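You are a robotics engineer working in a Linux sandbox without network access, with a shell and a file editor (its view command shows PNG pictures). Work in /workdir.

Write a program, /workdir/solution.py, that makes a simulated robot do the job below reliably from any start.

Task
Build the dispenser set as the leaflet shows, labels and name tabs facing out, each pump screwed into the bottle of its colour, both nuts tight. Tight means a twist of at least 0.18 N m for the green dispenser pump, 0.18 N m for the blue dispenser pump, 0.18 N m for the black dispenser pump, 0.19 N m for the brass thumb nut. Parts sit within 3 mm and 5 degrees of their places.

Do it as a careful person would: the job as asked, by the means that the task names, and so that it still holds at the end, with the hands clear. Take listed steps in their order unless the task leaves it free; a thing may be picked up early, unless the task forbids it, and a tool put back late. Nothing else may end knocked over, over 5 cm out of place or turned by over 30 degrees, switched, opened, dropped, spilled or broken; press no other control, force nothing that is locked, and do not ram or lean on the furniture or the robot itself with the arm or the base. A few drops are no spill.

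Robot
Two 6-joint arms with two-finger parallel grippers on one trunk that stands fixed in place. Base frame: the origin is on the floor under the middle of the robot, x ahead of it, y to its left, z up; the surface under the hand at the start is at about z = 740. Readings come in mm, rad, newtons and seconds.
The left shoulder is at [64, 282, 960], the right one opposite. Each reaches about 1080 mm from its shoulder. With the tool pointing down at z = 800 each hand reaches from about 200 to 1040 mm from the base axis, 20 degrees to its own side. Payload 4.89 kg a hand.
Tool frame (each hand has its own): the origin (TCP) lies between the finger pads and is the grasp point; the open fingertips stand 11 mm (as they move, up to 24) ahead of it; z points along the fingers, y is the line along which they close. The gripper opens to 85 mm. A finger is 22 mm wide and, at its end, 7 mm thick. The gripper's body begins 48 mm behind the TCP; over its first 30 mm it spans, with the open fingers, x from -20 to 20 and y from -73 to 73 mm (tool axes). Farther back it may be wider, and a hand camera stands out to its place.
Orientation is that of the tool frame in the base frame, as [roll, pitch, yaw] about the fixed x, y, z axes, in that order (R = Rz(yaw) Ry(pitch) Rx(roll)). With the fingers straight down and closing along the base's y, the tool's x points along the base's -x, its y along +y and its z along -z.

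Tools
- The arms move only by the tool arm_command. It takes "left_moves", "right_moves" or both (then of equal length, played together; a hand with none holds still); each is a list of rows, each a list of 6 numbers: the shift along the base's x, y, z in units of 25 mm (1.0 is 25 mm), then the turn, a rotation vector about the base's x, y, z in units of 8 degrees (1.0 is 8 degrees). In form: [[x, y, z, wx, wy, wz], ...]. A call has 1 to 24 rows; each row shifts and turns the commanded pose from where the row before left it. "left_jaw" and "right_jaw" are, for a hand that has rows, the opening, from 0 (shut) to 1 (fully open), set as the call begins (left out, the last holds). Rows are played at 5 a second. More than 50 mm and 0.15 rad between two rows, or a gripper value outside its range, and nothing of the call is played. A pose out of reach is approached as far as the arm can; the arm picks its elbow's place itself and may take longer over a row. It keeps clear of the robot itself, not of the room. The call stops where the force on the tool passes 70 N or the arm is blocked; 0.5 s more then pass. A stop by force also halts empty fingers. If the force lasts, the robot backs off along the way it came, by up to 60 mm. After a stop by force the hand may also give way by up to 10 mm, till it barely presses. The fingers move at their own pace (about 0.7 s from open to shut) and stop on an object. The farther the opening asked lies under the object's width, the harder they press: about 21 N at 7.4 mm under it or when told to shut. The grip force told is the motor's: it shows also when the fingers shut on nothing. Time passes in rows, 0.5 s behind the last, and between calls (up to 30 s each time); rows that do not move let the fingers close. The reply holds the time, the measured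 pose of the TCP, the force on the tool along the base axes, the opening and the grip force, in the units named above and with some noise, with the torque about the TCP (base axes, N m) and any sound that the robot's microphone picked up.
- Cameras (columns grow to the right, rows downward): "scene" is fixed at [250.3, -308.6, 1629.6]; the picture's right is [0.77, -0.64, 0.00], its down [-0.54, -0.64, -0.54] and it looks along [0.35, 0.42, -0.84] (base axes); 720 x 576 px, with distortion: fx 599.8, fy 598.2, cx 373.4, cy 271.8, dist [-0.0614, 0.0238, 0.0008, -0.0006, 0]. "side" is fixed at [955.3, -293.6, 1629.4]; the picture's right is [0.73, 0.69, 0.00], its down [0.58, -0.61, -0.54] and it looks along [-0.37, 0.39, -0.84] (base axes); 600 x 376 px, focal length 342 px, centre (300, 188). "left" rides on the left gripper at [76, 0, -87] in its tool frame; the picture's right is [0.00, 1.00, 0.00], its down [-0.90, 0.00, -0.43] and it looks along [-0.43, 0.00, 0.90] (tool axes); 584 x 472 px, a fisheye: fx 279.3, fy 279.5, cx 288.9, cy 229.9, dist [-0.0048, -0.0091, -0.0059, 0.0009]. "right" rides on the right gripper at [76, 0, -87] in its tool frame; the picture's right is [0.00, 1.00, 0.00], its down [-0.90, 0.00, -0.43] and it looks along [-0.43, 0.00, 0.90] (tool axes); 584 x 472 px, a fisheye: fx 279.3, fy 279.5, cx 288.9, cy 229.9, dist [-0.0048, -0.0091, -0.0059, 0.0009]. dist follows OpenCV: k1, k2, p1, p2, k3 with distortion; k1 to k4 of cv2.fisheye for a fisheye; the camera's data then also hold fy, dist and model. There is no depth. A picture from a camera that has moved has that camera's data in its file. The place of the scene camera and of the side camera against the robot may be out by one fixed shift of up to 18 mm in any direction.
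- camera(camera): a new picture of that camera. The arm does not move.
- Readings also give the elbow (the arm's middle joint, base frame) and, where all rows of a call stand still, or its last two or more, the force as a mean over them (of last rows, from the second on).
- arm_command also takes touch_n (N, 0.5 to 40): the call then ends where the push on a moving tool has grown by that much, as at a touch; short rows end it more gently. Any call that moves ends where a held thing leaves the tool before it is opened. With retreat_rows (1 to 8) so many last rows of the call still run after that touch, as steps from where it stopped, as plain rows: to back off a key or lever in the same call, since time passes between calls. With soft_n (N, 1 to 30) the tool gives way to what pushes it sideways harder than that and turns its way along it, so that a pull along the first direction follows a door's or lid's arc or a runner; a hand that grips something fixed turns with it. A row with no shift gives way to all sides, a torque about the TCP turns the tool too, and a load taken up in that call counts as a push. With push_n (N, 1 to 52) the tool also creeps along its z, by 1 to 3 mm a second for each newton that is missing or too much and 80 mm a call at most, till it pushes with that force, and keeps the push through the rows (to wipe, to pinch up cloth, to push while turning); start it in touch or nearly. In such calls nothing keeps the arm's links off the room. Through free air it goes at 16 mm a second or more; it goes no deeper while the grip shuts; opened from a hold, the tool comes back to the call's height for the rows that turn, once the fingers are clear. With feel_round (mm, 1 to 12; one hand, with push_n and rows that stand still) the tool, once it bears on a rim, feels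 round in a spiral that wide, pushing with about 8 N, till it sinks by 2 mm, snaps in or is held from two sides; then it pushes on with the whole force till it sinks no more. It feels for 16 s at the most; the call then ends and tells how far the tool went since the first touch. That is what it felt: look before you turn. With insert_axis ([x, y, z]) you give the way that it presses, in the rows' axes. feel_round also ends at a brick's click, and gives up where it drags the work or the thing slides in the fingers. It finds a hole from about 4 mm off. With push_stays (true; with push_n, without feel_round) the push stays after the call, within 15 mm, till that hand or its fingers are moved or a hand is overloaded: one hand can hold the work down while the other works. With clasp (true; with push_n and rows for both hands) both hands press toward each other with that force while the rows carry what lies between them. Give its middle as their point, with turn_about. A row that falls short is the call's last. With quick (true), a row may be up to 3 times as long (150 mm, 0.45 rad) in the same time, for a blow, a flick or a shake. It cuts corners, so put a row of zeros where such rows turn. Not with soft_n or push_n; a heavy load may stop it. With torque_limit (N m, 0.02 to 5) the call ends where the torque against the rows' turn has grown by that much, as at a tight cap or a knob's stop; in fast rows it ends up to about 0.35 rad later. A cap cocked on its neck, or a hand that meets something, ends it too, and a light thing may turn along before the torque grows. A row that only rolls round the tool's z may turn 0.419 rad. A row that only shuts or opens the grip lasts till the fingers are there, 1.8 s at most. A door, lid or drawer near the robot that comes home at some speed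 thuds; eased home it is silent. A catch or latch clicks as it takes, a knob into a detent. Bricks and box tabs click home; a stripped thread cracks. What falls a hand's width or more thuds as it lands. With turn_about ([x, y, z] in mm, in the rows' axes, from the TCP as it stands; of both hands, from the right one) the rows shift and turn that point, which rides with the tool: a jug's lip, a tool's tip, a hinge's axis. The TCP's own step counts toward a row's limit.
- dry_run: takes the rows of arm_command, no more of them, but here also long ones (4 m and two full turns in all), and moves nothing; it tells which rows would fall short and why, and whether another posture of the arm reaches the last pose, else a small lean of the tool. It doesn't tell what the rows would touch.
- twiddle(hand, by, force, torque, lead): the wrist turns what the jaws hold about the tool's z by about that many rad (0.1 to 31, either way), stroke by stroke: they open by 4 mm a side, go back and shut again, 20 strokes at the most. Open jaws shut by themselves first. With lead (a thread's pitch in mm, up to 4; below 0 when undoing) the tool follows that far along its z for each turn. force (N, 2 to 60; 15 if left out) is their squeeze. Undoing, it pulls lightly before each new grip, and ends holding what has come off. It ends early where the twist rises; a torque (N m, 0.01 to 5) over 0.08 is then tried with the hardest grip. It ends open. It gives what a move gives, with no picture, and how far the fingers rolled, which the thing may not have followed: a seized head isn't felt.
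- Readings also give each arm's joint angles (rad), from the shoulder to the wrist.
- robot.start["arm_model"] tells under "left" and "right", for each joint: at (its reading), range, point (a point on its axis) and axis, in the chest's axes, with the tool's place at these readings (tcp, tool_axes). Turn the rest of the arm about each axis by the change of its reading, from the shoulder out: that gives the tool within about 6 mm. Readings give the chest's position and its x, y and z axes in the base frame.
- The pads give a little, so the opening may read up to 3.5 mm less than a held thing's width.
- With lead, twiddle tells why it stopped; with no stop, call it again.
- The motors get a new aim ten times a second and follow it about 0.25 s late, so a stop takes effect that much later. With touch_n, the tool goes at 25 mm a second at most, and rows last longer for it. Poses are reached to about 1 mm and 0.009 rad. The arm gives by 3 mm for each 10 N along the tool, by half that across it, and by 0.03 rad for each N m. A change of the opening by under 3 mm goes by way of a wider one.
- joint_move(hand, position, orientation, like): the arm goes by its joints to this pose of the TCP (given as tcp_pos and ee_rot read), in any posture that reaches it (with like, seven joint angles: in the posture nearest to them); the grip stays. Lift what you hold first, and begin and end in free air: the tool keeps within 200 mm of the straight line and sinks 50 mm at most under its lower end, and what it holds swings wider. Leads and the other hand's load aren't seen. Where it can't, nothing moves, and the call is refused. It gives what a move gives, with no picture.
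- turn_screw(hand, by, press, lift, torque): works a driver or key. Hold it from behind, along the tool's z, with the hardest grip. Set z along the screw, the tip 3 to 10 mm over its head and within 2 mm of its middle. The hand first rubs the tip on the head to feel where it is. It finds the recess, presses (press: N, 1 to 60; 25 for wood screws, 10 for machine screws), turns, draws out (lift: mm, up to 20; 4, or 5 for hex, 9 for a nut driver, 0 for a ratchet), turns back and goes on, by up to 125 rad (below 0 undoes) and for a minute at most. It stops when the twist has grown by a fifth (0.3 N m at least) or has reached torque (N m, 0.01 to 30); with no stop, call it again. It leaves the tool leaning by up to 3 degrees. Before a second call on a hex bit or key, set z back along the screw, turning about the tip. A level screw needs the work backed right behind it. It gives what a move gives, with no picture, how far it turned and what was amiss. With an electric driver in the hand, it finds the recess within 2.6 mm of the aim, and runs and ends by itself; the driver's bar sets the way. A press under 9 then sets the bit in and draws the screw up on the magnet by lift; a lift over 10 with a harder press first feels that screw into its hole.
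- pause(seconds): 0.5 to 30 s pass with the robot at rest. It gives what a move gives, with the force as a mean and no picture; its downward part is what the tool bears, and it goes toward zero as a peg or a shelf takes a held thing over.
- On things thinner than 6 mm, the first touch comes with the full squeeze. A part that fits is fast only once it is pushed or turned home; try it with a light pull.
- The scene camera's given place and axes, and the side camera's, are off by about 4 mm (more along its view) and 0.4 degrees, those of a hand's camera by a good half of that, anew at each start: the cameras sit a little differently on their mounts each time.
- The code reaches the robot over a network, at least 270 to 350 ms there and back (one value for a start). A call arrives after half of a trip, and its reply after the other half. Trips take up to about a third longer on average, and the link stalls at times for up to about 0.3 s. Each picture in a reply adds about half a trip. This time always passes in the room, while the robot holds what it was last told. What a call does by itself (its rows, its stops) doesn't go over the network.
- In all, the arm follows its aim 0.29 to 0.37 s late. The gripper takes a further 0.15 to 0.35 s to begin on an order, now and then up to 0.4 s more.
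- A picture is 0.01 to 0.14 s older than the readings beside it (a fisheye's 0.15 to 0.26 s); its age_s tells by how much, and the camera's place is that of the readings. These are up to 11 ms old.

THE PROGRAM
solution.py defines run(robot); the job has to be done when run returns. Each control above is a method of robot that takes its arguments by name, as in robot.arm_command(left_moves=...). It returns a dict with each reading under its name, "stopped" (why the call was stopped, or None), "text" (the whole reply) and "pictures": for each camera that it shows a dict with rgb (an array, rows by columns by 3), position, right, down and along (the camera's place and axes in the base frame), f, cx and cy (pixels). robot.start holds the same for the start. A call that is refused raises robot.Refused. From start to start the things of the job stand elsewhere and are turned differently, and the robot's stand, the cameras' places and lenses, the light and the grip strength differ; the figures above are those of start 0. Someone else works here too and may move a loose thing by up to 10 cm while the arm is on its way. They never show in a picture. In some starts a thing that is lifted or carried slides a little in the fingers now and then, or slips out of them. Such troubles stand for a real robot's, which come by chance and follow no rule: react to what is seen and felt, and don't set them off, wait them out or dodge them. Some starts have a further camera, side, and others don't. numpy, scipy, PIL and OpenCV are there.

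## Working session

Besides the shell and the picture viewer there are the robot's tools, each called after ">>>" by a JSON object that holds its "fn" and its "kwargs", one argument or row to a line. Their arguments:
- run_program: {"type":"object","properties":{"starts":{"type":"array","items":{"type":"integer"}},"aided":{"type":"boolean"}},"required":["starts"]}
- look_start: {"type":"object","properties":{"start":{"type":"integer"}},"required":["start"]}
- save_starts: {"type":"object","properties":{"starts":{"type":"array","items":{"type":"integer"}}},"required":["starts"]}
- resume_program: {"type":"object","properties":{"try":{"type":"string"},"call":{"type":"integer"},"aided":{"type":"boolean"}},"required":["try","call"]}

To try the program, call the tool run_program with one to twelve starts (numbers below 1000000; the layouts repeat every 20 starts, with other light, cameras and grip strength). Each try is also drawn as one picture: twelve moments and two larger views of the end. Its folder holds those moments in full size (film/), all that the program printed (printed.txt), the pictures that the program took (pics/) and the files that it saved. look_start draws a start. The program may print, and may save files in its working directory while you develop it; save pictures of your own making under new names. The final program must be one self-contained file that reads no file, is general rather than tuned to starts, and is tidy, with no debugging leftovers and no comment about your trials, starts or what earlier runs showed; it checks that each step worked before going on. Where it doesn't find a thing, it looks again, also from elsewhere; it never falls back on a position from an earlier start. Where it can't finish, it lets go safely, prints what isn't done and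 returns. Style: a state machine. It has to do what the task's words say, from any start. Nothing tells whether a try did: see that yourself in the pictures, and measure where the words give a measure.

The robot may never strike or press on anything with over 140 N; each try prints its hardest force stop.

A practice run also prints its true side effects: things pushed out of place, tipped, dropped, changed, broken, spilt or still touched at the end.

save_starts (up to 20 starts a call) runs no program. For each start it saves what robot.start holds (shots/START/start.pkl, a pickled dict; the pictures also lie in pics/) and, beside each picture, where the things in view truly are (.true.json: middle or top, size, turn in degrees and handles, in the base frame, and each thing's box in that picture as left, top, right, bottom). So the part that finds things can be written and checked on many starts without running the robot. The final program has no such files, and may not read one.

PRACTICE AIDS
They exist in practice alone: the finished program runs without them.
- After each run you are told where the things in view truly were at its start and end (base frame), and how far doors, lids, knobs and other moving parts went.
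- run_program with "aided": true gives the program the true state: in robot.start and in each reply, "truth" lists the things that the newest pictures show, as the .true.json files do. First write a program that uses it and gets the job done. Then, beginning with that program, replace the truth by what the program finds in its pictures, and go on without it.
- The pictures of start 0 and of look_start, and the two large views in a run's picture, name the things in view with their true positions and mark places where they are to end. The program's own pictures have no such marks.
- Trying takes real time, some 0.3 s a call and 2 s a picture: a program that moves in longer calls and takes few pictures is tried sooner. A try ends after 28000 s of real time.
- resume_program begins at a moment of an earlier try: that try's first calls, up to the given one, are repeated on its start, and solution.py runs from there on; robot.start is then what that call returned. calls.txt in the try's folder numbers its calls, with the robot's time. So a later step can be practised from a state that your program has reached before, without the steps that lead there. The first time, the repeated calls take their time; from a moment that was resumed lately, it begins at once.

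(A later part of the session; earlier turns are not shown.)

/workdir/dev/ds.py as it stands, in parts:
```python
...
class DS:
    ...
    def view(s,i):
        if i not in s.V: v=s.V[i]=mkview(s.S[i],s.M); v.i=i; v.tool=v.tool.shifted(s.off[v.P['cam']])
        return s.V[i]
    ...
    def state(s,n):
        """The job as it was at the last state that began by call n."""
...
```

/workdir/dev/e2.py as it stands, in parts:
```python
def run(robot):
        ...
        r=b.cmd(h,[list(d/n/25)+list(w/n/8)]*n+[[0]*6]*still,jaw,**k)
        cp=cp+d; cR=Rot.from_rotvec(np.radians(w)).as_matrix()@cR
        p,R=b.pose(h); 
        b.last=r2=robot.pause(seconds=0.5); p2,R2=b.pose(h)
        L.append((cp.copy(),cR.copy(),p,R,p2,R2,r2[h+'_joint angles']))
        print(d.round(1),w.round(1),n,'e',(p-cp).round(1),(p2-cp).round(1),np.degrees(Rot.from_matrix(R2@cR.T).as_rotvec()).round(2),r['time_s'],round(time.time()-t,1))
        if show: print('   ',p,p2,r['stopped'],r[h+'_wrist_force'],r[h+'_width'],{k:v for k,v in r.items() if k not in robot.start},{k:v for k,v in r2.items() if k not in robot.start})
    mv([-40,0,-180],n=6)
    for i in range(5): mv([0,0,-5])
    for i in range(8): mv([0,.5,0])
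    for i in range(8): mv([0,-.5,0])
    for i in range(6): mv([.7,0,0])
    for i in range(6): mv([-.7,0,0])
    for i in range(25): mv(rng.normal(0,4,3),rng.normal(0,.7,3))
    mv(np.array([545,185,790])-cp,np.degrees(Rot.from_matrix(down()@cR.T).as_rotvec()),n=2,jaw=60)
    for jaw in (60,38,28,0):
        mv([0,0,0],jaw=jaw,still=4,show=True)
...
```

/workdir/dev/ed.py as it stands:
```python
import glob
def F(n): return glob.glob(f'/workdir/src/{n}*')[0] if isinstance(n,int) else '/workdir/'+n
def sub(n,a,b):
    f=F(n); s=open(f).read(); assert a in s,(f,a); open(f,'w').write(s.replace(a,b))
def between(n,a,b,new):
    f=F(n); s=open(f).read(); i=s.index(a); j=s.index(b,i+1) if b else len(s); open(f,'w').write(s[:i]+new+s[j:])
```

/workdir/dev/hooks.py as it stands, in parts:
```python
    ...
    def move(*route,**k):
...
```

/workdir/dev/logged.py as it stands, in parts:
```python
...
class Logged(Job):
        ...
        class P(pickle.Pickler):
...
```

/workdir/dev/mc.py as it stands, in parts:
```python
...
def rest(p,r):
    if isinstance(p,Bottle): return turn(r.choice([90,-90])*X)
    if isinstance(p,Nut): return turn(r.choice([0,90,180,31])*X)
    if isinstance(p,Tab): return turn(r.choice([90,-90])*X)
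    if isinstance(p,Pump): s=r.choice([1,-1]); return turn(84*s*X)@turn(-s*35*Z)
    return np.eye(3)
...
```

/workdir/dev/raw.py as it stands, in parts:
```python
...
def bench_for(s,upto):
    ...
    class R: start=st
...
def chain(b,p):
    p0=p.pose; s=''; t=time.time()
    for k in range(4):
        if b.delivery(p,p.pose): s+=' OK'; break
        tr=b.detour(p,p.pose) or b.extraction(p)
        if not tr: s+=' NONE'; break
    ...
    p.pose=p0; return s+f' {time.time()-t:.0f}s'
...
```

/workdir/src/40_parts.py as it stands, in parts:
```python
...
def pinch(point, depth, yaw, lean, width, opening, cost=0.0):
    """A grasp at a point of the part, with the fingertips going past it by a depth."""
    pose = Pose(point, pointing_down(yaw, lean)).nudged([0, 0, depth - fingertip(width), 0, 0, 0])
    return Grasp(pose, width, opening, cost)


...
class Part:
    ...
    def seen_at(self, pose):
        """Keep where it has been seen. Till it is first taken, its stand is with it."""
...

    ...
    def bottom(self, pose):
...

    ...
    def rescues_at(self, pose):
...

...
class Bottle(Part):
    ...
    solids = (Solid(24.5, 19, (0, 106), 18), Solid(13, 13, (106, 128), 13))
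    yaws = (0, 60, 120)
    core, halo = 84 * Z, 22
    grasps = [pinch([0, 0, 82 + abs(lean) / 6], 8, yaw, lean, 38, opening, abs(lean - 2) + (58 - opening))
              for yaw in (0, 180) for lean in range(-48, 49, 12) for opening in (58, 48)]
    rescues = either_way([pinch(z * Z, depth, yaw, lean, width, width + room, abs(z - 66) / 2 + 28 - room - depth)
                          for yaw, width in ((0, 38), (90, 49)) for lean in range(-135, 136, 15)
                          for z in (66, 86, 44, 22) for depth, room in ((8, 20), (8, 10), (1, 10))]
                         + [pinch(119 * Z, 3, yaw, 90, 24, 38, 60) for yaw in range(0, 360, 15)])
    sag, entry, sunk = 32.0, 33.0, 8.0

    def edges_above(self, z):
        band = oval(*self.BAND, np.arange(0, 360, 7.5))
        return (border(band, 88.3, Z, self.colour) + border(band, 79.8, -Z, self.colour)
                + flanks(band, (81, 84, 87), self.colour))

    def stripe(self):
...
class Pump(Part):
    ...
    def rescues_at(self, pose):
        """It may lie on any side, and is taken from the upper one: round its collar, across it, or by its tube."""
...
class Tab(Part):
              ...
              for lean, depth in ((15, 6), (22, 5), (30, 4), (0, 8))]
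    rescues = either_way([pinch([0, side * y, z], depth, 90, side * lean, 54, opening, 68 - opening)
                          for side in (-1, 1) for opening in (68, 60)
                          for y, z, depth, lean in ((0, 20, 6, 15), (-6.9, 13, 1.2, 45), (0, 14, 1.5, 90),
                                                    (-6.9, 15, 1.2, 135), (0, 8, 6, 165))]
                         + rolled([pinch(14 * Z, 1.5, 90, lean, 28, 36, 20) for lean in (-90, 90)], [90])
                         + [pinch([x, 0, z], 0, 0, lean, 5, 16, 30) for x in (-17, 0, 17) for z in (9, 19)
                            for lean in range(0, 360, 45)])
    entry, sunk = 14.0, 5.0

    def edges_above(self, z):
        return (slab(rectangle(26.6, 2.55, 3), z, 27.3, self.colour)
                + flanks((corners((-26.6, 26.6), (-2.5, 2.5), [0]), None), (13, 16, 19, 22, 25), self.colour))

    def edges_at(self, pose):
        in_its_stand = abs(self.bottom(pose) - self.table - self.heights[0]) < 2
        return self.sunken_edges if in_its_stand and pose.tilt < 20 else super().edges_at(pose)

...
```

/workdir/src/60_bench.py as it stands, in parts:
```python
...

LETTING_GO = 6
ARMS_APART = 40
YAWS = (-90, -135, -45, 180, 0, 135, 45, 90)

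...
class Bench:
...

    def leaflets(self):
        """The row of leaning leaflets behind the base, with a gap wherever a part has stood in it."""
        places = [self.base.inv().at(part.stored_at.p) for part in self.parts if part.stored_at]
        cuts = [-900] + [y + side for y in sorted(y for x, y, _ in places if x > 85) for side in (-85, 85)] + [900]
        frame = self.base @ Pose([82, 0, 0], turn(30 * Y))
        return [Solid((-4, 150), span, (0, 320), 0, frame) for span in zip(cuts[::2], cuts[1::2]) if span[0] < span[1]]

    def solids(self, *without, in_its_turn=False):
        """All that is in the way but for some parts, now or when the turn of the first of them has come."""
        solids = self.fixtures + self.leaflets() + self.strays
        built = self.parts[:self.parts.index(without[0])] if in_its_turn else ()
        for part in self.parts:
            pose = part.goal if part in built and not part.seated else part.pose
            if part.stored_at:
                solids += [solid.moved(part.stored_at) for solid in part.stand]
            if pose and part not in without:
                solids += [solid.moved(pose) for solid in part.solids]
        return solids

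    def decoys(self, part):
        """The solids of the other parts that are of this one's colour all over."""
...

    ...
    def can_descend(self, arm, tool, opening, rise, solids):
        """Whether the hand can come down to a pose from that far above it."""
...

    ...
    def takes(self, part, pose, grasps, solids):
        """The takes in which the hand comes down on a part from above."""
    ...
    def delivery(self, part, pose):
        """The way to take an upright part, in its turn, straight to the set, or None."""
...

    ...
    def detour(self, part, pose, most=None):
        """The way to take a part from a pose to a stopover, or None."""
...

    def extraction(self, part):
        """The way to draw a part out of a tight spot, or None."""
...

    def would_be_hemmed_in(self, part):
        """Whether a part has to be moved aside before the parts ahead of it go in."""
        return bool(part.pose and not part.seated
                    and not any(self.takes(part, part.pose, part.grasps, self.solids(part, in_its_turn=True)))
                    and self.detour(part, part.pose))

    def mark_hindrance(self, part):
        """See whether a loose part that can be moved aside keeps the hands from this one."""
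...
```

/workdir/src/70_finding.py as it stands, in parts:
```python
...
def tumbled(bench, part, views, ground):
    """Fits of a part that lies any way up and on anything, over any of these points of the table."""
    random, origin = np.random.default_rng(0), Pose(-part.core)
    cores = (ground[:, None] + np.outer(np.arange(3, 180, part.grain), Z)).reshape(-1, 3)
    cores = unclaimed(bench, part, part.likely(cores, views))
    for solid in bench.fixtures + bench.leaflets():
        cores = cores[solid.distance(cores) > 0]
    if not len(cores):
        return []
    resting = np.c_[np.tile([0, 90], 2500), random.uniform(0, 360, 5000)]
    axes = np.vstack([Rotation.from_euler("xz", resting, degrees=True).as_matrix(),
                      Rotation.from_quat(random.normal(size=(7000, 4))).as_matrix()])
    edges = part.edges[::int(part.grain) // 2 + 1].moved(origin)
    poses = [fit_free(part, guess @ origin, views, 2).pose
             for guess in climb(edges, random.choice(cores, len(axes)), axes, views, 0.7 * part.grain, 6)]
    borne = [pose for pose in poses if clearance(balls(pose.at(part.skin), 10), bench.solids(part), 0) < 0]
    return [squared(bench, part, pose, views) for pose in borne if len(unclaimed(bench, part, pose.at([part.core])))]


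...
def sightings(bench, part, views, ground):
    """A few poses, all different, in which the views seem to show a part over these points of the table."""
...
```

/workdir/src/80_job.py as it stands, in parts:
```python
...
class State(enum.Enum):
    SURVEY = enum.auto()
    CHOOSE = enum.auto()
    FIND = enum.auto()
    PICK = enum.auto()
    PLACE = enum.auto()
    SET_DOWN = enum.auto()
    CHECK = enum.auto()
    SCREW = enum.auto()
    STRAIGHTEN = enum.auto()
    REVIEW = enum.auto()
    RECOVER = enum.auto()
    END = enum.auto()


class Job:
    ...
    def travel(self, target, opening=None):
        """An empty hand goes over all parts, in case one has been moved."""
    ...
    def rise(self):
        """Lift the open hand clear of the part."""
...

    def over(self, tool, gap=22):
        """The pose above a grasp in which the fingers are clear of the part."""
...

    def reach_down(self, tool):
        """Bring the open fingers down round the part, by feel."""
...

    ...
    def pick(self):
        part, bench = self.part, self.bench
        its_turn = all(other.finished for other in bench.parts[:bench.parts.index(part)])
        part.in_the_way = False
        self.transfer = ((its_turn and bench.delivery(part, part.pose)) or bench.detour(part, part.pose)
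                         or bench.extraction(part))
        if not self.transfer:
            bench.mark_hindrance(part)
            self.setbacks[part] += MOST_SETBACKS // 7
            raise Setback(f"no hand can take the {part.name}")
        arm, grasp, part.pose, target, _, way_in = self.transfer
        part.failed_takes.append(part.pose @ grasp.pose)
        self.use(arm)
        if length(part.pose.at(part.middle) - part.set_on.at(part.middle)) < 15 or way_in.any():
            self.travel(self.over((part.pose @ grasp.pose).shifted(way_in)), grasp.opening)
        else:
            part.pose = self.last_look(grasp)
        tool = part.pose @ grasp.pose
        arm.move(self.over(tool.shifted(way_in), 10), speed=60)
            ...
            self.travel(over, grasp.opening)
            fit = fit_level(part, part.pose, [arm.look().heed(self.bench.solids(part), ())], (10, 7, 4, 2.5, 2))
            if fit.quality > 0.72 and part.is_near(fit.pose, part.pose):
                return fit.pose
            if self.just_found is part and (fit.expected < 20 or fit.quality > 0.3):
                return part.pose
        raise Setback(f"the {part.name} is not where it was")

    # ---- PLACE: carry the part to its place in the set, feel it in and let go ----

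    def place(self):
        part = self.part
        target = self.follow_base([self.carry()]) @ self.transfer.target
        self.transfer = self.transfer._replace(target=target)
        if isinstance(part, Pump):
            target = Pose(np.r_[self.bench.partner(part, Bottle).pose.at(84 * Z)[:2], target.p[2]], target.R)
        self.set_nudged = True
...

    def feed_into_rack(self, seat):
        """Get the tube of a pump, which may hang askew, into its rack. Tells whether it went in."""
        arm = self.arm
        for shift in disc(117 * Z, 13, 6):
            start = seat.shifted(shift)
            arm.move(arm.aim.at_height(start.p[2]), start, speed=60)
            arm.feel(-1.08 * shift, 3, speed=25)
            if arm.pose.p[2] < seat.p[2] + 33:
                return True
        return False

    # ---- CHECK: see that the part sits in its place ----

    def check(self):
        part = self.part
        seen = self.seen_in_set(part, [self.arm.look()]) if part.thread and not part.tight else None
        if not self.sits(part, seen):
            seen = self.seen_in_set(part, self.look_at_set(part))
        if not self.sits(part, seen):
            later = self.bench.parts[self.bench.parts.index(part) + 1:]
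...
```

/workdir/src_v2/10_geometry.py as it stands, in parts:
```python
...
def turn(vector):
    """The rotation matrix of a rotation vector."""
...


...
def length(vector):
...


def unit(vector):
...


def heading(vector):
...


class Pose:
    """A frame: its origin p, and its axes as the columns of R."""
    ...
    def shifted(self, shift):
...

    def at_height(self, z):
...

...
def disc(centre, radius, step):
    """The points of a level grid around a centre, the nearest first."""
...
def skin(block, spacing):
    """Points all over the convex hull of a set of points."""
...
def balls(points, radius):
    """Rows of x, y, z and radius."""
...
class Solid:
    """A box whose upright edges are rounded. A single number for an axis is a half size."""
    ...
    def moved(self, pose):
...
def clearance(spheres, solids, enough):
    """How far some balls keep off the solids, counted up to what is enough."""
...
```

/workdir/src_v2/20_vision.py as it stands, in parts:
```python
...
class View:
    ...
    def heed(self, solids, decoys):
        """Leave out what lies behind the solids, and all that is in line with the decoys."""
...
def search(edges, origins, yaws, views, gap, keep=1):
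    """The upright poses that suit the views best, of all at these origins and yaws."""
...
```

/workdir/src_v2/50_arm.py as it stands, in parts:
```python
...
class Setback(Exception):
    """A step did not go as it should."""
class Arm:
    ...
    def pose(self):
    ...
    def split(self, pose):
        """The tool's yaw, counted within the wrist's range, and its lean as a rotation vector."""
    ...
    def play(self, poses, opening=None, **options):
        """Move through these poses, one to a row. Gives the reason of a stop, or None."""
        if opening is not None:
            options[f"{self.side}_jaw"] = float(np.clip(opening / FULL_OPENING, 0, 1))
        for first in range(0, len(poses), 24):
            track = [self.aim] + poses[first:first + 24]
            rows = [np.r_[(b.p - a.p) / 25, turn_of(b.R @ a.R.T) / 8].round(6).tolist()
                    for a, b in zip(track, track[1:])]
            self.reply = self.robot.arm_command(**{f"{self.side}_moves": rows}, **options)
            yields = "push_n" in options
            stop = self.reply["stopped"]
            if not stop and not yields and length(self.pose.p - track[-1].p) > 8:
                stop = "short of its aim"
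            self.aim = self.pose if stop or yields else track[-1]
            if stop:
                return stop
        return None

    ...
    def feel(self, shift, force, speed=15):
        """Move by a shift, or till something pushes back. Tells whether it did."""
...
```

```bash
cd /workdir; dev/rng 019 605 300 320 130 | grep " l " | tail -3; dev/rng 019 605 336 358 150; grep -l "short of its aim" runs/*/printed.txt; grep -h -B2 "SETBACK.*short of its aim" runs/01[4-7]*/log.txt | cut -c1-200
```

```text
#336 l 9 {touch_n: 10} [532.6,-134.1,1005.4] [2.426] w 48.7 g0 F [-0.1,-0.4,0.1] 
#337 l 22 [374.4,599.1,1079.8] [3.136] w 48.7 g0 F [-0.2,-0.8,0.8] 
#337 STATE FIND left nut 736.3 870 83
#337 guess q 0.76 0.82 n 190 left nut [528.2,-136.4,739] -41.1 t0.0 | TRUE ([529,-136,740] 116.0 t0,0)
#338 l 24 {jaw: 1.0} [527.2,-141.5,968.7] [1.567] w 85.1 g0 F [-0.4,0.1,0.9] 
#339 l 4 {jaw: 1.0} [528.3,-140.7,855] [1.567] w 85.1 g0 F [-0.2,1.1,0.2] 
#341 shot 72 left FIND left nut
#342 l 16 {jaw: 1.0} [530.8,-136,857.7] [-3.141] w 85.1 g0 F [-0.6,0.7,-0.1] 
#344 shot 73 left FIND left nut
#345 l 16 {jaw: 1.0} [527.9,-130.2,858.8] [-1.571] w 85.1 g0 F [0.5,0.8,0] 
#347 shot 74 left FIND left nut
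#347 measure q 0.06 0.09 n 126 left nut [528.8,-135.8,739] -0.9 t0.0 | TRUE ([529,-136,740] 116.0 t0,0)
#347 STATE PICK left nut 757.2 892 85
#348 l 24 [394,509.5,1080.8] [-2.955] w 85.1 g0 F [0.4,0.1,-0.2] 
#349 l 3 [377.3,599.1,1080.2] [-3.14] w 85.1 g0 F [0.6,0,-0.3] 
#350 r 23 {jaw: 0.51} [529.6,-134.4,798.4] [-2.81] w 43.3 g0 F [0,0.2,-1.2] 
#352 shot 75 right PICK left nut
#352 over q 0.95 0.95 n 42 left nut [529,-136.6,739] 20.4 t0.0 | TRUE ([529,-136,740] 116.0 t0,0)
#353 r 1 [528.6,-136,786.3] [-2.789] w 43.3 g0 F [-1,-0.1,0.6] 
#354 r 5 {touch_n: 4} [528.5,-135.8,766.3] [-2.789] w 43.3 g0 F [-1.1,0.5,0.7] 
#354 TRANSFER right w 27 tool [528.8,-135.8,765.6] -160.9 t180.0 to [685.1,177,863] 30.1 t0.0 tool [685.1,177,889.6] -149.9 t180.0
#355 r 3 {jaw: 0.0} [528.5,-135.9,766.4] [-2.789] w 27.1 g24 F [-0.14,0.1,0.03] 
#356 r 2 [527.8,-134.5,787.8] [-2.789] w 27.1 g24 F [0.5,0.6,-0.3] 
#356 STATE PLACE left nut 780.8 913 86
#357 r 4 [528.6,-77.4,803.2] [-2.789] w 27.1 g24 F [0,0.5,0.2] 
#357 DROP left nut [529.3,-35.9,775] 20.4 t0.0
#358 r 4 {jaw: 0.41} [529.5,-15.6,803] [-2.78] w 34.9 g0 F [0.4,0.2,0.6] 
runs/012_start219/printed.txt
runs/014_start309/printed.txt
runs/018_start508/printed.txt
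runs/018_start509/printed.txt
runs/019_start605/printed.txt
#444    arm r 24 {'right_jaw': 0.8} [347.6, 254.0, 1082.7] [-3.133, 0.377, 3.047] w 68.3 g 0.0 F [0.1, 0.6, 0.3] T [0.0, 0.01, -0.02]  
#444   BELIEF over-miss q 0.47 0.48 n 384 black name tab [354.9, 256.2, 744.3] yaw -95.5 tilt 0.0 | TRUE ([355.0, 256.0, 745.0] yaw -95.0 tilt 0.0, 0)
#444 SETBACK the right arm was short of its aim
--
#446 STATE FIND black name tab 881.1 670 35
#447    arm r 21 {'right_jaw': 1.0} [349.3, 253.5, 1082.6] [-3.135, 0.377, 3.038] w 85.3 g 0.2 F [0.0, -0.3, -0.1] T [-0.01, -0.01, -0.01]  
#447 SETBACK the right arm was short of its aim
--
#449 STATE FIND black name tab 885.2 673 35
#450    arm r 21 {'right_jaw': 1.0} [349.2, 253.6, 1082.6] [-3.135, 0.377, 3.038] w 85.3 g 0.0 F [-0.1, 0.5, -0.5] T [0.02, 0.02, -0.03]  
#450 SETBACK the right arm was short of its aim
--
#452 STATE FIND black name tab 889.3 676 35
#453    arm r 21 {'right_jaw': 1.0} [349.2, 253.5, 1082.6] [-3.135, 0.377, 3.038] w 85.3 g 0.0 F [0.1, -0.1, 0.6] T [-0.01, -0.01, 0.01]  
#453 SETBACK the right arm was short of its aim
--
#455 STATE FIND black name tab 893.3 678 35
#456    arm r 21 {'right_jaw': 1.0} [349.2, 253.6, 1082.6] [-3.135, 0.377, 3.038] w 85.3 g 0.0 F [-0.3, 0.2, 0.2] T [0.0, 0.01, -0.02]  
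#456 SETBACK the right arm was short of its aim
--
#458 STATE FIND black name tab 897.4 681 35
#459    arm r 21 {'right_jaw': 1.0} [349.2, 253.6, 1082.6] [-3.135, 0.377, 3.038] w 85.3 g 0.0 F [0.4, 0.1, -0.3] T [0.01, 0.02, 0.02]  
#459 SETBACK the right arm was short of its aim
--
#461 STATE FIND black name tab 901.4 683 36
#462    arm r 21 {'right_jaw': 1.0} [349.2, 253.5, 1082.6] [-3.135, 0.377, 3.038] w 85.3 g 0.0 F [0.4, 0.1, -0.5] T [0.01, 0.01, 0.05]  
#462 SETBACK the right arm was short of its aim
--
#464 STATE FIND black name tab 905.5 686 36
#465    arm r 21 {'right_jaw': 1.0} [349.2, 253.5, 1082.6] [-3.135, 0.377, 3.038] w 85.3 g 0.0 F [0.6, 0.4, -0.4] T [-0.01, -0.01, 0.0]  
#465 SETBACK the right arm was short of its aim
--
#467 STATE FIND black name tab 909.5 688 36
#468    arm r 21 {'right_jaw': 1.0} [349.2, 253.6, 1082.6] [-3.135, 0.377, 3.038] w 85.3 g 0.0 F [0.1, 0.1, 0.1] T [0.02, 0.04, -0.04]  
#468 SETBACK the right arm was short of its aim
```

```bash
cd /workdir; dev/rng 019 605 1 333 130 | grep " l " | tail -12; cat runs/018_start508/printed.txt runs/018_start509/printed.txt | cut -c1-120; cat > dev/pk.py <<'EOF'
import glob,re,numpy as np
E=[]
for d in sorted(glob.glob('/workdir/runs/01[5679]*')):
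    try: L=open(d+'/log.txt').read().split('\n')
    except: continue
    for l in L:
        m=re.search(r'arm ([lr]) +\d+ +(\{.*\})? *\[([^]]*)\]',l)
        if m:
            p=np.array(eval(m[3])); e=p-[380,600 if m[1]=='l' else -600,1080]
            if np.linalg.norm(e)<14: E.append((np.linalg.norm(e).round(1),d[-3:],l.split()[0],m[1],e.round(1).tolist()))
E.sort(); print(len(E),E[len(E)//2]); print(*E[-10:],sep='\n')
EOF
python3 dev/pk.py
```

```text
#214 l 8 [740.4,293.8,840.7] [-2.772] w 48.7 g24 F [0.6,0.3,0] 
#215 l 24 [512.4,-65.4,859.2] [-2.36] w 48.7 g24 F [-0.2,-0.8,0.2] 
#216 l 9 [622.2,-174,838.4] [-2.361] w 48.7 g25 F [-0.3,0,-0.8] 
#219 l 23 {touch_n: 4} [622.8,-174,771.9] [-2.361] w 48.7 g24 F [1.1,-0.4,0] STOP17 
#220 l 3 {jaw: 0.64} [622.7,-174.1,772] [-2.361] w 54.9 g0 F [0.34,0.17,0.26] 
#221 l 6 [623.3,-174.4,824.4] [-2.361] w 54.9 g0 F [-0.3,0.9,0.6] 
#222 l 1 [622.3,-173.6,869.2] [-2.361] w 54.9 g0 F [0.1,-0.1,-0.6] 
#223 l 21 {jaw: 1.0} [636.1,-166.8,867.4] [1.572] w 85.4 g0 F [0,0.2,0.4] 
#226 l 15 {jaw: 1.0} [642,-161.4,866.4] [-3.141] w 85.4 g0 F [-1,0.2,0] 
#229 l 16 {jaw: 1.0} [634.2,-156,868.3] [-1.573] w 85.4 g0 F [-0.3,0,-0.5] 
#232 l 24 [422.6,480.6,1077.8] [-2.896] w 85.4 g0 F [-0.4,-0.4,0] 
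#233 l 4 [383.9,603.2,1080.7] [-3.138] w 85.4 g0 F [-0.6,-0.3,-0.3] 
PLACE: the left arm was short of its aim
RECOVER: the left arm was short of its aim
PLACE: the left arm was short of its aim
RECOVER: the left arm was short of its aim
The dispenser set is built.
PLACE: the left arm was short of its aim
RECOVER: the left arm was short of its aim
PICK: no hand can take the green bottle
PICK: no hand can take the green bottle
PICK: no hand can take the green bottle
PICK: no hand can take the green bottle
PICK: no hand can take the green bottle
PICK: no hand can take the green bottle
PICK: no hand can take the green bottle
PICK: no hand can take the green bottle
PICK: no hand can take the green bottle
PICK: no hand can take the green bottle
PICK: no hand can take the green bottle
PICK: no hand can take the green bottle
PICK: no hand can take the green bottle
PICK: no hand can take the green bottle
Not done: green bottle, locking bar, left nut, right nut, black pump, blue pump, green pump, drip trough, black name tab
394 (np.float64(1.6), '407', '#713', 'l', [0.2, -0.1, 1.6])
(np.float64(5.1), '605', '#233', 'l', [3.9, 3.2, 0.7])
(np.float64(5.7), '605', '#337', 'l', [-5.6, -0.9, -0.2])
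(np.float64(12.8), '611', '#34', 'r', [4.0, 12.1, -1.4])
(np.float64(13.2), '400', '#953', 'l', [4.9, -12.2, -1.0])
(np.float64(13.6), '300', '#136', 'l', [7.2, -11.5, -0.3])
(np.float64(13.8), '407', '#34', 'r', [8.6, 10.8, 0.0])
(np.float64(13.9), '404', '#532', 'r', [2.3, 13.7, -0.5])
(np.float64(13.9), '608', '#893', 'l', [5.3, -12.8, -0.1])
(np.float64(14.0), '412', '#1025', 'l', [6.6, -12.3, 0.8])
(np.float64(14.0), '616', '#121', 'l', [5.0, -13.0, 0.9])
```

```bash
cd /workdir; cat dev/mc.py; sed -n '/^def fingertip/,$p' src/10_geometry.py; grep -n "^def \|^class \|^[A-Z_, ]* = " src/10_geometry.py src/30_shapes.py | cut -c1-150
```

```text
from raw import *
def rest(p,r):
    if isinstance(p,Bottle): return turn(r.choice([90,-90])*X)
    if isinstance(p,Nut): return turn(r.choice([0,90,180,31])*X)
    if isinstance(p,Tab): return turn(r.choice([90,-90])*X)
    if isinstance(p,Pump): s=r.choice([1,-1]); return turn(84*s*X)@turn(-s*35*Z)
    return np.eye(3)
def sample_case(seed,idx):
    r=np.random.default_rng(seed); s=int(r.integers(20)); i=int(r.choice(idx)); B=bench_for(s,i); p=B.parts[i]; p.taken=True; so=B.solids(p)[1:]
    while True:
        q=Pose([r.uniform(-300,70),r.uniform(-400,380),0],turn(r.uniform(0,360)*Z)@rest(p,r))@Pose(-p.skin.mean(0)*Z)
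        if isinstance(p,(Bar,Trough)): q=level(r.uniform(-300,-100),r.uniform(-100,100),0,r.normal(-90,20))
        q=B.base@q.shifted(-p.bottom(q)*Z); P=q.at(p.skin)
        if clearance(balls(P,0),so,5)>=0 and B.base.inv().at(P)[:,0].mean()>-310: break
    p.pose=q; return s,B,p
if __name__=='__main__':
  idx=eval(sys.argv[1])
  for seed in range(int(sys.argv[2]),int(sys.argv[3])):
    s,B,p=sample_case(seed,idx); c=chain(B,p)
    print(seed,'L%d'%s,p.name,(p.pose.at(p.skin.mean(0))-B.base.p).round()[:2],round(p.pose.tilt),c,flush=True)
def fingertip(opening):
    """How far the fingertips stand ahead of the TCP."""
    return float(np.interp(opening, [0, 20, 28, 38, 48, 60, 72, 85],
                           [23.7, 23.9, 23.5, 22.6, 21.2, 18.9, 15.7, 11.0]))


def gripper_blocks(opening):
    """The fingers, their links and the palm, as convex sets of points in the tool frame."""
    half, tip = opening / 2, fingertip(opening)
    knuckle_y = np.interp(opening, [0, 38, 85], [62, 67, 69])
    knuckle_z = np.interp(opening, [0, 38, 85], [-62, -75, -91])
    pad = corners((-11, 11), (half, half + 7.5), (tip, tip - 38))
    back = corners((-11, 11), (half + 6, half + 13), (tip - 6, tip - 38))
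    links = np.vstack([corners((-14, 14), (half + 1, half + 13), [tip - 38]),
                       corners((-14, 14), [half + 31], [tip - 45]),
                       corners((-14, 14), [knuckle_y], [knuckle_z]),
                       corners((-20, 20), (half + 1, half + 13), [tip - 46]),
                       corners((-20, 20), (6, 30), [-84])])
    palm = np.vstack([corners((-12, 12), (-20, 20), [-49]), corners((-18, 18), (-40, 40), [-85])])
    return [block * [1, side, 1] for block in (pad, back, links) for side in (-1, 1)] + [palm]


@functools.cache
def hand_balls(opening):
    """Balls that cover the hand, with some room to spare."""
    blocks = gripper_blocks(opening) + [corners((-54, -30), (-22, 22), (-85, -121)),
                                        corners((64, 97), (-16, 16), (-84, -115)),
                                        corners((35, 66), (-16, 16), (-105, -126)),
                                        corners((-20, 20), (-45, 45), (-85, -102)),
                                        Solid(38, 38, (-205, -102), 38).block()]
    return np.vstack([balls(skin(block, 5), 1.5) for block in blocks[:4]]
                     + [balls(skin(block, 9), 4) for block in blocks[4:]])


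def backed_off(tool, rise):
    """The tool raised by so much, along a way on which the open fingers slide off what is between them."""
    closing = tool.R[:, 1]
    way = Z - closing[2] * closing
    return tool.shifted(rise * way / way[2])


def viewpoint(target, distance, bearing, slant):
    """The tool pose whose camera looks at a target along a bearing, slant degrees off the vertical."""
    axes = pointing_down(bearing, slant - 15)
    return Pose(target - distance * pointing_down(bearing, slant)[:, 2] - axes @ CAMERA, axes)


src/10_geometry.py:17:X, Y, Z = np.eye(3)
src/10_geometry.py:20:def turn(vector):
src/10_geometry.py:25:def turn_of(matrix):
src/10_geometry.py:30:def wrap(angle, period=360.0):
src/10_geometry.py:34:def dot(first, second):
src/10_geometry.py:38:def length(vector):
src/10_geometry.py:42:def unit(vector):
src/10_geometry.py:46:def heading(vector):
src/10_geometry.py:50:class Pose:
src/10_geometry.py:100:def level(x, y, z, yaw=0.0):
src/10_geometry.py:104:def pointing_down(yaw=0.0, lean=0.0):
src/10_geometry.py:109:def corners(xs, ys, zs):
src/10_geometry.py:113:def disc(centre, radius, step):
src/10_geometry.py:121:def skin(block, spacing):
src/10_geometry.py:133:def balls(points, radius):
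src/10_geometry.py:138:class Solid:
src/10_geometry.py:172:def clearance(spheres, solids, enough):
src/10_geometry.py:190:FULL_OPENING = 85.0
src/10_geometry.py:191:CAMERA = np.array([76.0, 0.0, -87.0])
src/10_geometry.py:194:def fingertip(opening):
src/10_geometry.py:200:def gripper_blocks(opening):
src/10_geometry.py:217:def hand_balls(opening):
src/10_geometry.py:228:def backed_off(tool, rise):
src/10_geometry.py:235:def viewpoint(target, distance, bearing, slant):
src/30_shapes.py:5:NO_FACE = np.zeros(3)
src/30_shapes.py:8:def bearings(angles):
src/30_shapes.py:13:def oval(half_x, half_y, angles):
src/30_shapes.py:19:def circle(radius, count):
src/30_shapes.py:23:def rectangle(half_x, half_y, spacing, radius=0.0):
src/30_shapes.py:41:def teardrop(radius, tip_x, tip_radius, droop):
src/30_shapes.py:50:def rim(outline, middle, colour):
src/30_shapes.py:56:def border(outline, z, out, colour):
src/30_shapes.py:62:def slab(outline, bottom, top, colour):
src/30_shapes.py:70:def flanks(outline, heights, colour):
src/30_shapes.py:78:BASE_TOP = 32.0
src/30_shapes.py:79:POCKET_PITCH = 72.0
src/30_shapes.py:80:POST_Y = 128.0
src/30_shapes.py:81:TROUGH_X = -47.0
src/30_shapes.py:82:SLOT_X = -78.0
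src/30_shapes.py:86:def base_edges(spacing):
```

```bash
cd /workdir; sed -n 50,188p src/10_geometry.py; sed -n 1,33p dev/raw.py
```

```text
class Pose:
    """A frame: its origin p, and its axes as the columns of R."""

    def __init__(self, p=(0, 0, 0), R=None):
        self.p = np.array(p, float)
        self.R = np.eye(3) if R is None else np.array(R, float)

    def __matmul__(self, other):
        return Pose(self.at(other.p), self.R @ other.R)

    def __repr__(self):
        x, y, z = self.p
        return f"[{x:.1f}, {y:.1f}, {z:.1f}] yaw {self.yaw:.1f} tilt {self.tilt:.1f}"

    def at(self, points):
        return np.asarray(points, float) @ self.R.T + self.p

    def inv(self):
        return Pose(-self.p @ self.R, self.R.T)

    def shifted(self, shift):
        return Pose(self.p + shift, self.R)

    def at_height(self, z):
        return Pose([self.p[0], self.p[1], z], self.R)

    def turned(self, vector, about=None):
        """Turned about the outer frame's axes, through a point (or its own origin)."""
        about = self.p if about is None else about
        matrix = turn(vector)
        return Pose(about + matrix @ (self.p - about), matrix @ self.R)

    def nudged(self, step):
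        """Shifted by step[:3] and turned by step[3:], in its own axes."""
        return self @ Pose(step[:3], turn(step[3:]))

    def step_to(self, other):
        """The step with which nudged() gives the other pose."""
        relative = self.inv() @ other
        return np.r_[relative.p, turn_of(relative.R)]

    @property
    def yaw(self):
        return heading(self.R[:, 0])

    @property
    def tilt(self):
        return float(np.degrees(np.arccos(np.clip(self.R[2, 2], -1, 1))))


def level(x, y, z, yaw=0.0):
    return Pose([x, y, z], turn(yaw * Z))


def pointing_down(yaw=0.0, lean=0.0):
    """Tool axes. At yaw 0 the fingers close along y; a lean points them towards +x."""
    return turn(yaw * Z) @ turn(-lean * Y) @ np.diag([-1.0, 1.0, -1.0])


def corners(xs, ys, zs):
    return np.array(list(itertools.product(xs, ys, zs)), float)


def disc(centre, radius, step):
    """The points of a level grid around a centre, the nearest first."""
    ticks = np.arange(-(radius // step), radius // step + 1) * step
    shifts = corners(ticks, ticks, [0])
    shifts = shifts[np.argsort(length(shifts), kind="stable")]
    return centre + shifts[length(shifts) <= radius]


def skin(block, spacing):
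    """Points all over the convex hull of a set of points."""
    hull = ConvexHull(block)
    points = [block[hull.vertices]]
    for a, b, c in block[hull.simplices]:
        count = int(length(np.array([a - b, b - c, c - a])).max() / spacing * 2) + 1
        u, v = np.triu_indices(count + 1)
        points.append((np.outer(u, a) + np.outer(v - u, b) + np.outer(count - v, c)) / count)
    points = np.vstack(points)
    return points[np.unique(np.rint(points / spacing), axis=0, return_index=True)[1]]


def balls(points, radius):
    """Rows of x, y, z and radius."""
    return np.c_[points, np.full(len(points), float(radius))]


class Solid:
    """A box whose upright edges are rounded. A single number for an axis is a half size."""

    def __init__(self, xs, ys, zs, radius=0.0, frame=Pose()):
        self.bounds = np.array([(-span, span) if np.isscalar(span) else span for span in (xs, ys, zs)], float)
        self.radius, self.frame = radius, frame
        self.middle = frame.at(self.bounds.mean(1))
        self.half = np.ptp(self.bounds, axis=1) / 2
        self.extent = abs(frame.R) @ self.half

    def moved(self, pose):
        return Solid(*self.bounds, self.radius, pose @ self.frame)

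    def distance(self, points):
        over = abs((points - self.middle) @ self.frame.R) - self.half
        flat, up = over[..., :2] + self.radius, over[..., 2]
        side = length(np.maximum(flat, 0)) + np.minimum(flat.max(-1), 0) - self.radius
        return np.hypot(np.maximum(side, 0), np.maximum(up, 0)) + np.minimum(np.maximum(side, up), 0)

    def far_side(self, eye, rays):
        """How far from the eye each ray leaves the solid; endless if it misses."""
        half = self.half - 0.15 * self.radius * (X + Y)
        start, rays = (eye - self.middle) @ self.frame.R, rays @ self.frame.R + 1e-9
        enters, leaves = (-start / rays - abs(half / rays)).max(-1), (-start / rays + abs(half / rays)).min(-1)
        return np.where(leaves > np.maximum(enters, 0), leaves, np.inf)

    def block(self):
        """The solid as a convex set of points."""
        core = corners(*np.outer(self.half - [self.radius, self.radius, 0], (-1, 1)))
        ring = np.array([turn(angle * Z) @ X for angle in range(0, 360, 30)]) * self.radius
        points = np.unique((core[:, None] + ring).reshape(-1, 3).round(6), axis=0)
        return self.middle + points @ self.frame.R.T


def clearance(spheres, solids, enough):
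    """How far some balls keep off the solids, counted up to what is enough."""
    points, radii = spheres[:, :3], spheres[:, 3]
    margin = radii.max() + enough
    low, high = points.min(0), points.max(0)
    middle, extent = (low + high) / 2, (high - low) / 2 + margin
    gap = enough
    for solid in solids:
        if (abs(solid.middle - middle) < solid.extent + extent).all():
            near = (abs(points - solid.middle) < solid.extent + margin).all(1)
            gap = (solid.distance(points[near]) - radii[near]).min(initial=gap)
    return gap


# --------------------------------------------------------------------------
# The hand's shape, in the tool frame
# --------------------------------------------------------------------------
"""Bench and views for runs without a log."""
from plan20 import *
import json
def bench_for(s,upto):
    s%=20; st=pickle.load(open(f'/workdir/shots/{s}/start.pkl','rb'))
    class R: start=st
    A=[Arm(R,h) for h in('left','right')]
    for a in A: a.aim=a.parking
    B=Bench(level(*BS[s],740),A); T=truth(s); nuts=[t for t in T if 'nut' in t['name']]; nuts.sort(key=lambda t:length(t['centre']-B.parts[4].goal.p))
    for i,p in enumerate(B.parts):
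        t=nuts.pop(0) if isinstance(p,Nut) else [t for t in T if myname(t['name'])==p.name][0]
        p.seen_at(tpose(t))
        if i<upto: p.pose=p.goal; p.seated=p.finished=p.taken=True
    B.st=st
    return B
def views_for(B,run,s,ns,opening=85):
    out=[]
    for n in ns:
        f=glob.glob(f'/workdir/runs/{run}_start{s}/pics/{n:03d}_*.png')[0]; P=json.load(open(f[:-3]+'json')); P['rgb']=cv2.imread(f)[...,::-1].copy(); h=f.split('_')[-1][:-4]
        cam=lambda P:Pose(P['position'],np.array([P[k] for k in('right','down','along')]).T)
        rel=cam(B.st['pictures'][h]).inv()@toolof(B.st,h)
        out.append(View(P,B.arms[h=='right'].mount,cam(P)@rel,opening))
    return out
def chain(b,p):
    p0=p.pose; s=''; t=time.time()
    for k in range(4):
        if b.delivery(p,p.pose): s+=' OK'; break
        tr=b.detour(p,p.pose) or b.extraction(p)
        if not tr: s+=' NONE'; break
        s+=f' {"X" if tr.way_in.any() else ""}{tr.arm.side[0]}w{tr.grasp.width:.0f}c{tr.cost:.0f}l{180-(tr.source@tr.grasp.pose).tilt:.0f}>t{tr.target.tilt:.0f}l{180-(tr.target@tr.grasp.pose).tilt:.0f}'; p.pose=tr.target
    p.pose=p0; return s+f' {time.time()-t:.0f}s'
if __name__=='__main__':
    B=bench_for(507,4); p=B.parts[4]; p.taken=True; p.pose=level(764,-135,778); V=[v.heed(B.solids(p),B.decoys(p)) for v in views_for(B,'018',507,(417,421,424))]
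```

```bash
cd /workdir; rm -rf src_v3; cp -r src src_v3; cd dev; cat > e92.py <<'EOF'
from ed import *
sub(40,"    entry, sunk = 14.0, 5.0\n","    entry, sunk = 14.0, 3.0\n")
sub(40,"""                         + [pinch(119 * Z, 3, yaw, 90, 24, 38, 60) for yaw in range(0, 360, 15)])""",
"""                         + [pinch(119 * Z, 3, yaw, lean, 24, opening, 98 - opening) for yaw in range(0, 360, 15)
                            for lean, opening in ((90, 38), (90, 30), (60, 30))])""")
sub(50,'''            yields = "push_n" in options
            stop = self.reply["stopped"]
            if not stop and not yields and length(self.pose.p - track[-1].p) > 8:
                stop = "short of its aim"
            self.aim = self.pose if stop or yields else track[-1]
''','''            yields = "push_n" in options
            stop, drift = self.reply["stopped"], self.pose.p - track[-1].p
            if not stop and not yields and length(drift) > 8:
                stop = "short of its aim"
            self.aim = self.pose if stop or yields else track[-1].shifted(0.6 * drift * (length(drift) > 3))
''')
between(60,"    def leaflets(self):","    def solids(",'''    def leaflets(self):
        """Where leaflets may lean behind the base: not where a part has been seen, nor before one."""
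        frame = self.base @ Pose([82, 0, 0], turn(30 * Y))
        places = [self.base.inv().at(part.stored_at.p) for part in self.parts if part.stored_at]
        gaps, front = [y for x, y, _ in places if x > 85], -4
        for points in ((frame.inv() @ part.pose).at(part.skin) for part in self.parts if part.taken and part.pose):
            if points[:, 0].max() < 45:
                front = max(front, points[:, 0].max())
            else:
                gaps.append(points[:, 1].mean())
        cuts = [-900] + [y + side for y in sorted(gaps) for side in (-85, 85)] + [900]
        spans = (span for span in zip(cuts[::2], cuts[1::2]) if span[0] < span[1])
        return [Solid((front, 150), span, (0, 320), 0, frame) for span in spans]

''')
sub(60,'''    def would_be_hemmed_in(''','''    def push(self, part):
        """The shortest push with shut fingers that brings a part to where it can be taken, or None."""
        solids, points = self.solids(part), part.pose.at(part.skin[::3])
        for distance, bearing in itertools.product((35, 70, 120, 180, 260), range(0, 360, 30)):
            shift = distance * turn(bearing * Z) @ self.base.R[:, 0]
            end = part.pose.shifted(shift)
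            swept = balls((points + np.linspace(0, shift, distance // 6)[:, None]).reshape(-1, 3), 0)
            if self.base.inv().at(end.at(part.core))[0] > -270 and clearance(swept, solids, 0) > -6:
                push = next(self.pushes(part, shift, solids), None)
                if push and any(self.takes(part, end, part.grasps + part.rescues_at(end), solids)):
                    return push
        return None

    def pushes(self, part, shift, solids):
        """The ways for shut fingers to come down behind a part and push it by a shift."""
        core, way = part.pose.at(part.core), unit(shift)
        points = part.pose.at(part.skin) - core
        behind = core + ((points[abs(points @ np.cross(Z, way)) < 14] @ way).min() - PUSHING_GAP) * way
        behind[2] = max(min(core[2] - 8, part.bottom(part.pose) + 12), part.bottom(part.pose) + 3)
        around = solids + [solid.moved(part.pose) for solid in part.solids]
        for lean, yaw, arm in itertools.product((0, 12, -12, 25, -25), range(0, 360, 90), self.arms):
            tool = pinch(behind, -abs(lean) / 5, heading(way) + yaw, lean, 0, 0).pose
            track = np.linspace(0, shift + (PUSHING_GAP - 10) * way, int(length(shift) / 12))
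            if (self.can_descend(arm, tool, 0, 100, around)
                    and all(self.can_descend(arm, tool.shifted(step), 0, 45, solids) for step in track[::-1])):
                yield Push(arm, tool, track[-1])

    def would_be_hemmed_in(''')
sub(60,'''
LETTING_GO = 6
''','''Push = namedtuple("Push", "arm tool shift")

LETTING_GO = 6
PUSHING_GAP = 19
''')
sub(70,'''    for solid in bench.fixtures + bench.leaflets():
        cores = cores[solid.distance(cores) > 0]
''','''    for solid in bench.fixtures:
        cores = cores[solid.distance(cores) > 0]
    for solid in bench.leaflets():
        cores = cores[(solid.distance(cores) > 0) | (cores[:, 2] < bench.table + 28)]
''')
sub(80,"    PLACE = enum.auto()\n","    SHOVE = enum.auto()\n    PLACE = enum.auto()\n")
between(80,"        self.transfer = ((its_turn","        arm, grasp, part.pose, target",'''        self.transfer = len(part.failed_takes) < 3 and ((its_turn and bench.delivery(part, part.pose))
                                                        or bench.detour(part, part.pose) or bench.extraction(part))
        if not self.transfer:
            return State.SHOVE
''')
sub(80,"    # ---- PLACE: carry",'''    # ---- SHOVE: push a part that can't be taken to where it can ----

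    def shove(self):
        part = self.part
        self.setbacks[part] += 1
        part.failed_takes = part.failed_takes[-1:]
        push = self.bench.push(part)
        if not push:
            self.bench.mark_hindrance(part)
            raise Setback(f"no hand can take the {part.name}")
        arm, tool, shift = push
        self.use(arm)
        self.travel(self.over(tool), 0)
        self.reach_down(tool)
        arm.feel(shift, 4, speed=25)
        part.seen_at(part.pose.shifted((arm.pose.p - tool.p) * [1, 1, 0]))
        part.measured = False
        arm.move(arm.aim.shifted(-4 * unit(shift)), speed=40)
        self.rise()
        return State.FIND

    # ---- PLACE: carry''')
between(80,"    def feed_into_rack","    # ---- CHECK",'''    def feed_into_rack(self, seat):
        """Get the tube of a pump, which may hang askew, into its rack, then its body. Tells whether they went in."""
        arm = self.arm

        def left():
            return arm.pose.p[2] - seat.p[2]

        def probe(start, end):
            arm.move(arm.aim.at_height(start.p[2]), start, speed=60)
            arm.feel(end.at_height(seat.p[2] - 9).p - start.p, 3.5, speed=25)
            return left()

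        if not any(probe(seat.shifted(shift), seat) < 45 for shift in disc(117 * Z, 13, 6)):
            return False
        starts = map(seat.shifted, disc((left() + 6) * Z, 5, 2.5))
        return left() < 9 or any(probe(start, start) < 9 for start in starts)

''')
sub('dev/raw.py','''        if not tr: s+=' NONE'; break
''','''        if not tr:
            u=b.push(p)
            if u: s+=f' PUSH{u.arm.side[0]}{u.shift[:2].round()}l{180-u.tool.tilt:.0f}'; p.pose=p.pose.shifted(u.shift-9*unit(u.shift)); continue
            s+=' NONE'; break
''')
sub('dev/raw.py','range(4):','range(5):')
EOF
python3 e92.py; cd ..; awk 'length>120{print FILENAME": "FNR}' src/*.py; cat > dev/mg.py <<'EOF'
"""parts that have rolled up against something"""
from mc import *
def gutter(seed,idx):
    r=np.random.default_rng(seed); s=int(r.integers(20)); i=int(r.choice(idx)); B=bench_for(s,i); p=B.parts[i]; p.taken=True
    for k in range(3000):
        p.pose=None; so=[x for x in B.solids(p)[1:] if abs(x.frame.R[2,2]-1)<.01]+[Solid((r.uniform(0,35),150),(-210,210),(0,320),0,B.base@Pose([82,0,0],turn(30*Y)))]
        x=r.uniform(35,120) if seed%2 else r.uniform(-135,-95)
        q=Pose([x,r.uniform(-150,150),0],turn(r.uniform(0,360)*Z)@rest(p,r))@Pose(-p.skin.mean(0)*Z)
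        q=B.base@q.shifted(-p.bottom(q)*Z); P=q.at(p.skin)
        if 0<=clearance(balls(P,0),so,5)<4: p.pose=q; return s,B,p
    return s,B,None
if __name__=='__main__':
  idx=eval(sys.argv[1])
  for seed in range(int(sys.argv[2]),int(sys.argv[3])):
    s,B,p=gutter(seed,idx)
    if p: print(seed,'L%d'%s,p.name,(p.pose.at(p.skin.mean(0))-B.base.p).round()[:2],round(p.pose.tilt),chain(B,p),flush=True)
EOF
export OMP_NUM_THREADS=1 OPENBLAS_NUM_THREADS=1; (timeout 550 python3 dev/mg.py "[0,1,2]" 0 16 > /tmp/m1.txt 2>&1 & timeout 550 python3 dev/mg.py "[4,5,6,7,8,10,11,12]" 20 44 > /tmp/m2.txt 2>&1; wait); cat /tmp/m1.txt /tmp/m2.txt
```

```text
0 L17 blue bottle [-126.   47.] 90  lw24c75l15>t90l15 lw49c49l45>t0l45 OK 22s
1 L9 blue bottle [69. 15.] 90  PUSHl[  -0. -129.]l0 lw24c76l15>t90l15 lw49c46l30>t0l60 OK 30s
2 L16 black bottle [-130.   12.] 90  Xrw24c208l30>t0l60 OK 6s
3 L16 black bottle [84. 59.] 90  lw24c116l30>t0l60 OK 3s
5 L13 green bottle [ 79. -64.] 90  Xlw24c137l15>t90l15 lw49c54l30>t0l60 OK 21s
7 L18 blue bottle [ 91. -21.] 90  lw24c115l30>t0l60 OK 5s
9 L8 green bottle [62. 66.] 90  NONE 3s
10 L15 green bottle [-126. -137.] 90  lw49c29l0>t90l0 rw49c46l30>t0l60 OK 16s
11 L2 black bottle [60. 68.] 90  Xlw24c200l33>t0l60 OK 4s
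12 L12 black bottle [-130.   79.] 90  lw24c116l30>t0l60 OK 4s
13 L17 green bottle [ 75. -42.] 90  NONE 5s
15 L18 green bottle [ 64. -13.] 90  NONE 5s
20 L17 black pump [-133.    9.] 84  lw28c44l39>t0l45 OK 6s
21 L6 blue name tab [ 52. 143.] 90  NONE 4s
22 L15 black pump [-130.   12.] 84  rw28c9l13>t90l23 lw28c43l45>t0l45 OK 27s
23 L0 black name tab [  66. -131.] 90  NONE 3s
24 L7 black pump [-126.   50.] 84  lw28c10l13>t90l23 rw28c42l45>t0l45 OK 18s
25 L10 right nut [88. 32.] 180  Xlw14c120l0>t180l0 lw27c41l45>t90l45 lw27c50l45>t0l45 OK 50s
26 L17 blue pump [-125.  139.] 84  lw4c54l25>t90l11 rw28c47l45>t0l45 OK 31s
27 L0 black name tab [58. 18.] 90  NONE 3s
28 L13 blue name tab [-115.  149.] 90  lw28c22l0>t90l0 lw54c41l45>t0l45 OK 2s
29 L18 left nut [ 47. 143.] 0  Xlw27c78l14>t0l14 OK 12s
30 L2 right nut [-109.  120.] 90  rw10c69l50>t90l0 lw27c41l45>t0l45 OK 9s
31 L10 green name tab [ 51. 142.] 90  NONE 3s
32 L17 right nut [-108.   99.] 31  Xlw27c136l27>t0l21 OK 8s
33 L17 blue pump [  99. -144.] 84  rw28c16l13>t90l23 rw28c47l45>t0l45 OK 21s
34 L1 left nut [-108.   78.] 31  lw27c39l15>t0l28 OK 6s
35 L2 black pump [ 53. 138.] 84  Xlw16c170l6>t90l35 rw28c43l45>t0l45 OK 21s
36 L7 right nut [-127.   -5.] 0  OK 2s
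37 L3 black name tab [  81. -144.] 90  Xrw28c81l0>t90l0 lw54c42l45>t0l45 OK 2s
38 L4 blue pump [-119.  -18.] 84  rw4c57l15>t90l27 lw28c46l45>t0l45 OK 19s
39 L19 green pump [99. 82.] 84  lw16c71l13>t90l23 rw28c41l45>t0l45 OK 15s
40 L11 black name tab [-127.   84.] 90  lw54c42l45>t0l45 OK 0s
41 L13 green name tab [ 63. 102.] 90  NONE 3s
42 L1 blue name tab [-114. -129.] 90  PUSHl[-38.  22.]l25 lw54c43l45>t0l45 OK 2s
43 L10 black name tab [ 61. -92.] 90  NONE 3s
```

```bash
cd /workdir; export OMP_NUM_THREADS=1 OPENBLAS_NUM_THREADS=1; cat >> dev/hooks.py <<'EOF'
class One(Logged):
    FORCE=0
    def step(s,state):
        if state is State.CHOOSE and s.part and s.part.finished or state is State.SCREW: return State.END
        if state is State.PICK and One.FORCE: One.FORCE-=1; state=State.SHOVE
        return super().step(state)
EOF
cat > dev/k2.py <<'EOF'
from ds import *
from raw import chain
for run,n in (('019_start616',120),('019_start608',356)):
    j=DS(run).state(n); print(j.part.name,j.part.pose,chain(j.bench,j.part)); u=j.bench.push(j.part); print(u and (u.tool,u.shift))
d=DS('019_start603'); j=d.state(140); B,p=j.bench,j.part; V=[d.view(i).heed(B.solids(p),B.decoys(p)) for i,P in enumerate(d.S) if P['n'] in(141,144,147)]
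S=sightings(B,p,V,disc(np.r_[p.last_seen[:2],B.table],200,p.grain)); print(p.last_seen,S)
p.pose=S[0]; print(chain(B,p))
EOF
python3 dev/k2.py
```

```text
black bottle [620.8, 64.6, 761.0] yaw 179.8 tilt 90.5  Xrw24c167l30>t90l15 lw49c47l30>t0l60 OK 24s
([621.4, 83.8, 773.1] yaw 89.9 tilt 180.0, array([  -0.15, -129.  ,    0.  ]))
green bottle [864.2, 27.0, 760.6] yaw -2.2 tilt 90.0  NONE 7s
None
[830.03 434.88 944.92] [[891.7, 448.9, 758.8] yaw -113.0 tilt 90.0]
 lw49c5l15>t90l15 lw49c52l45>t0l45 OK 9s
```

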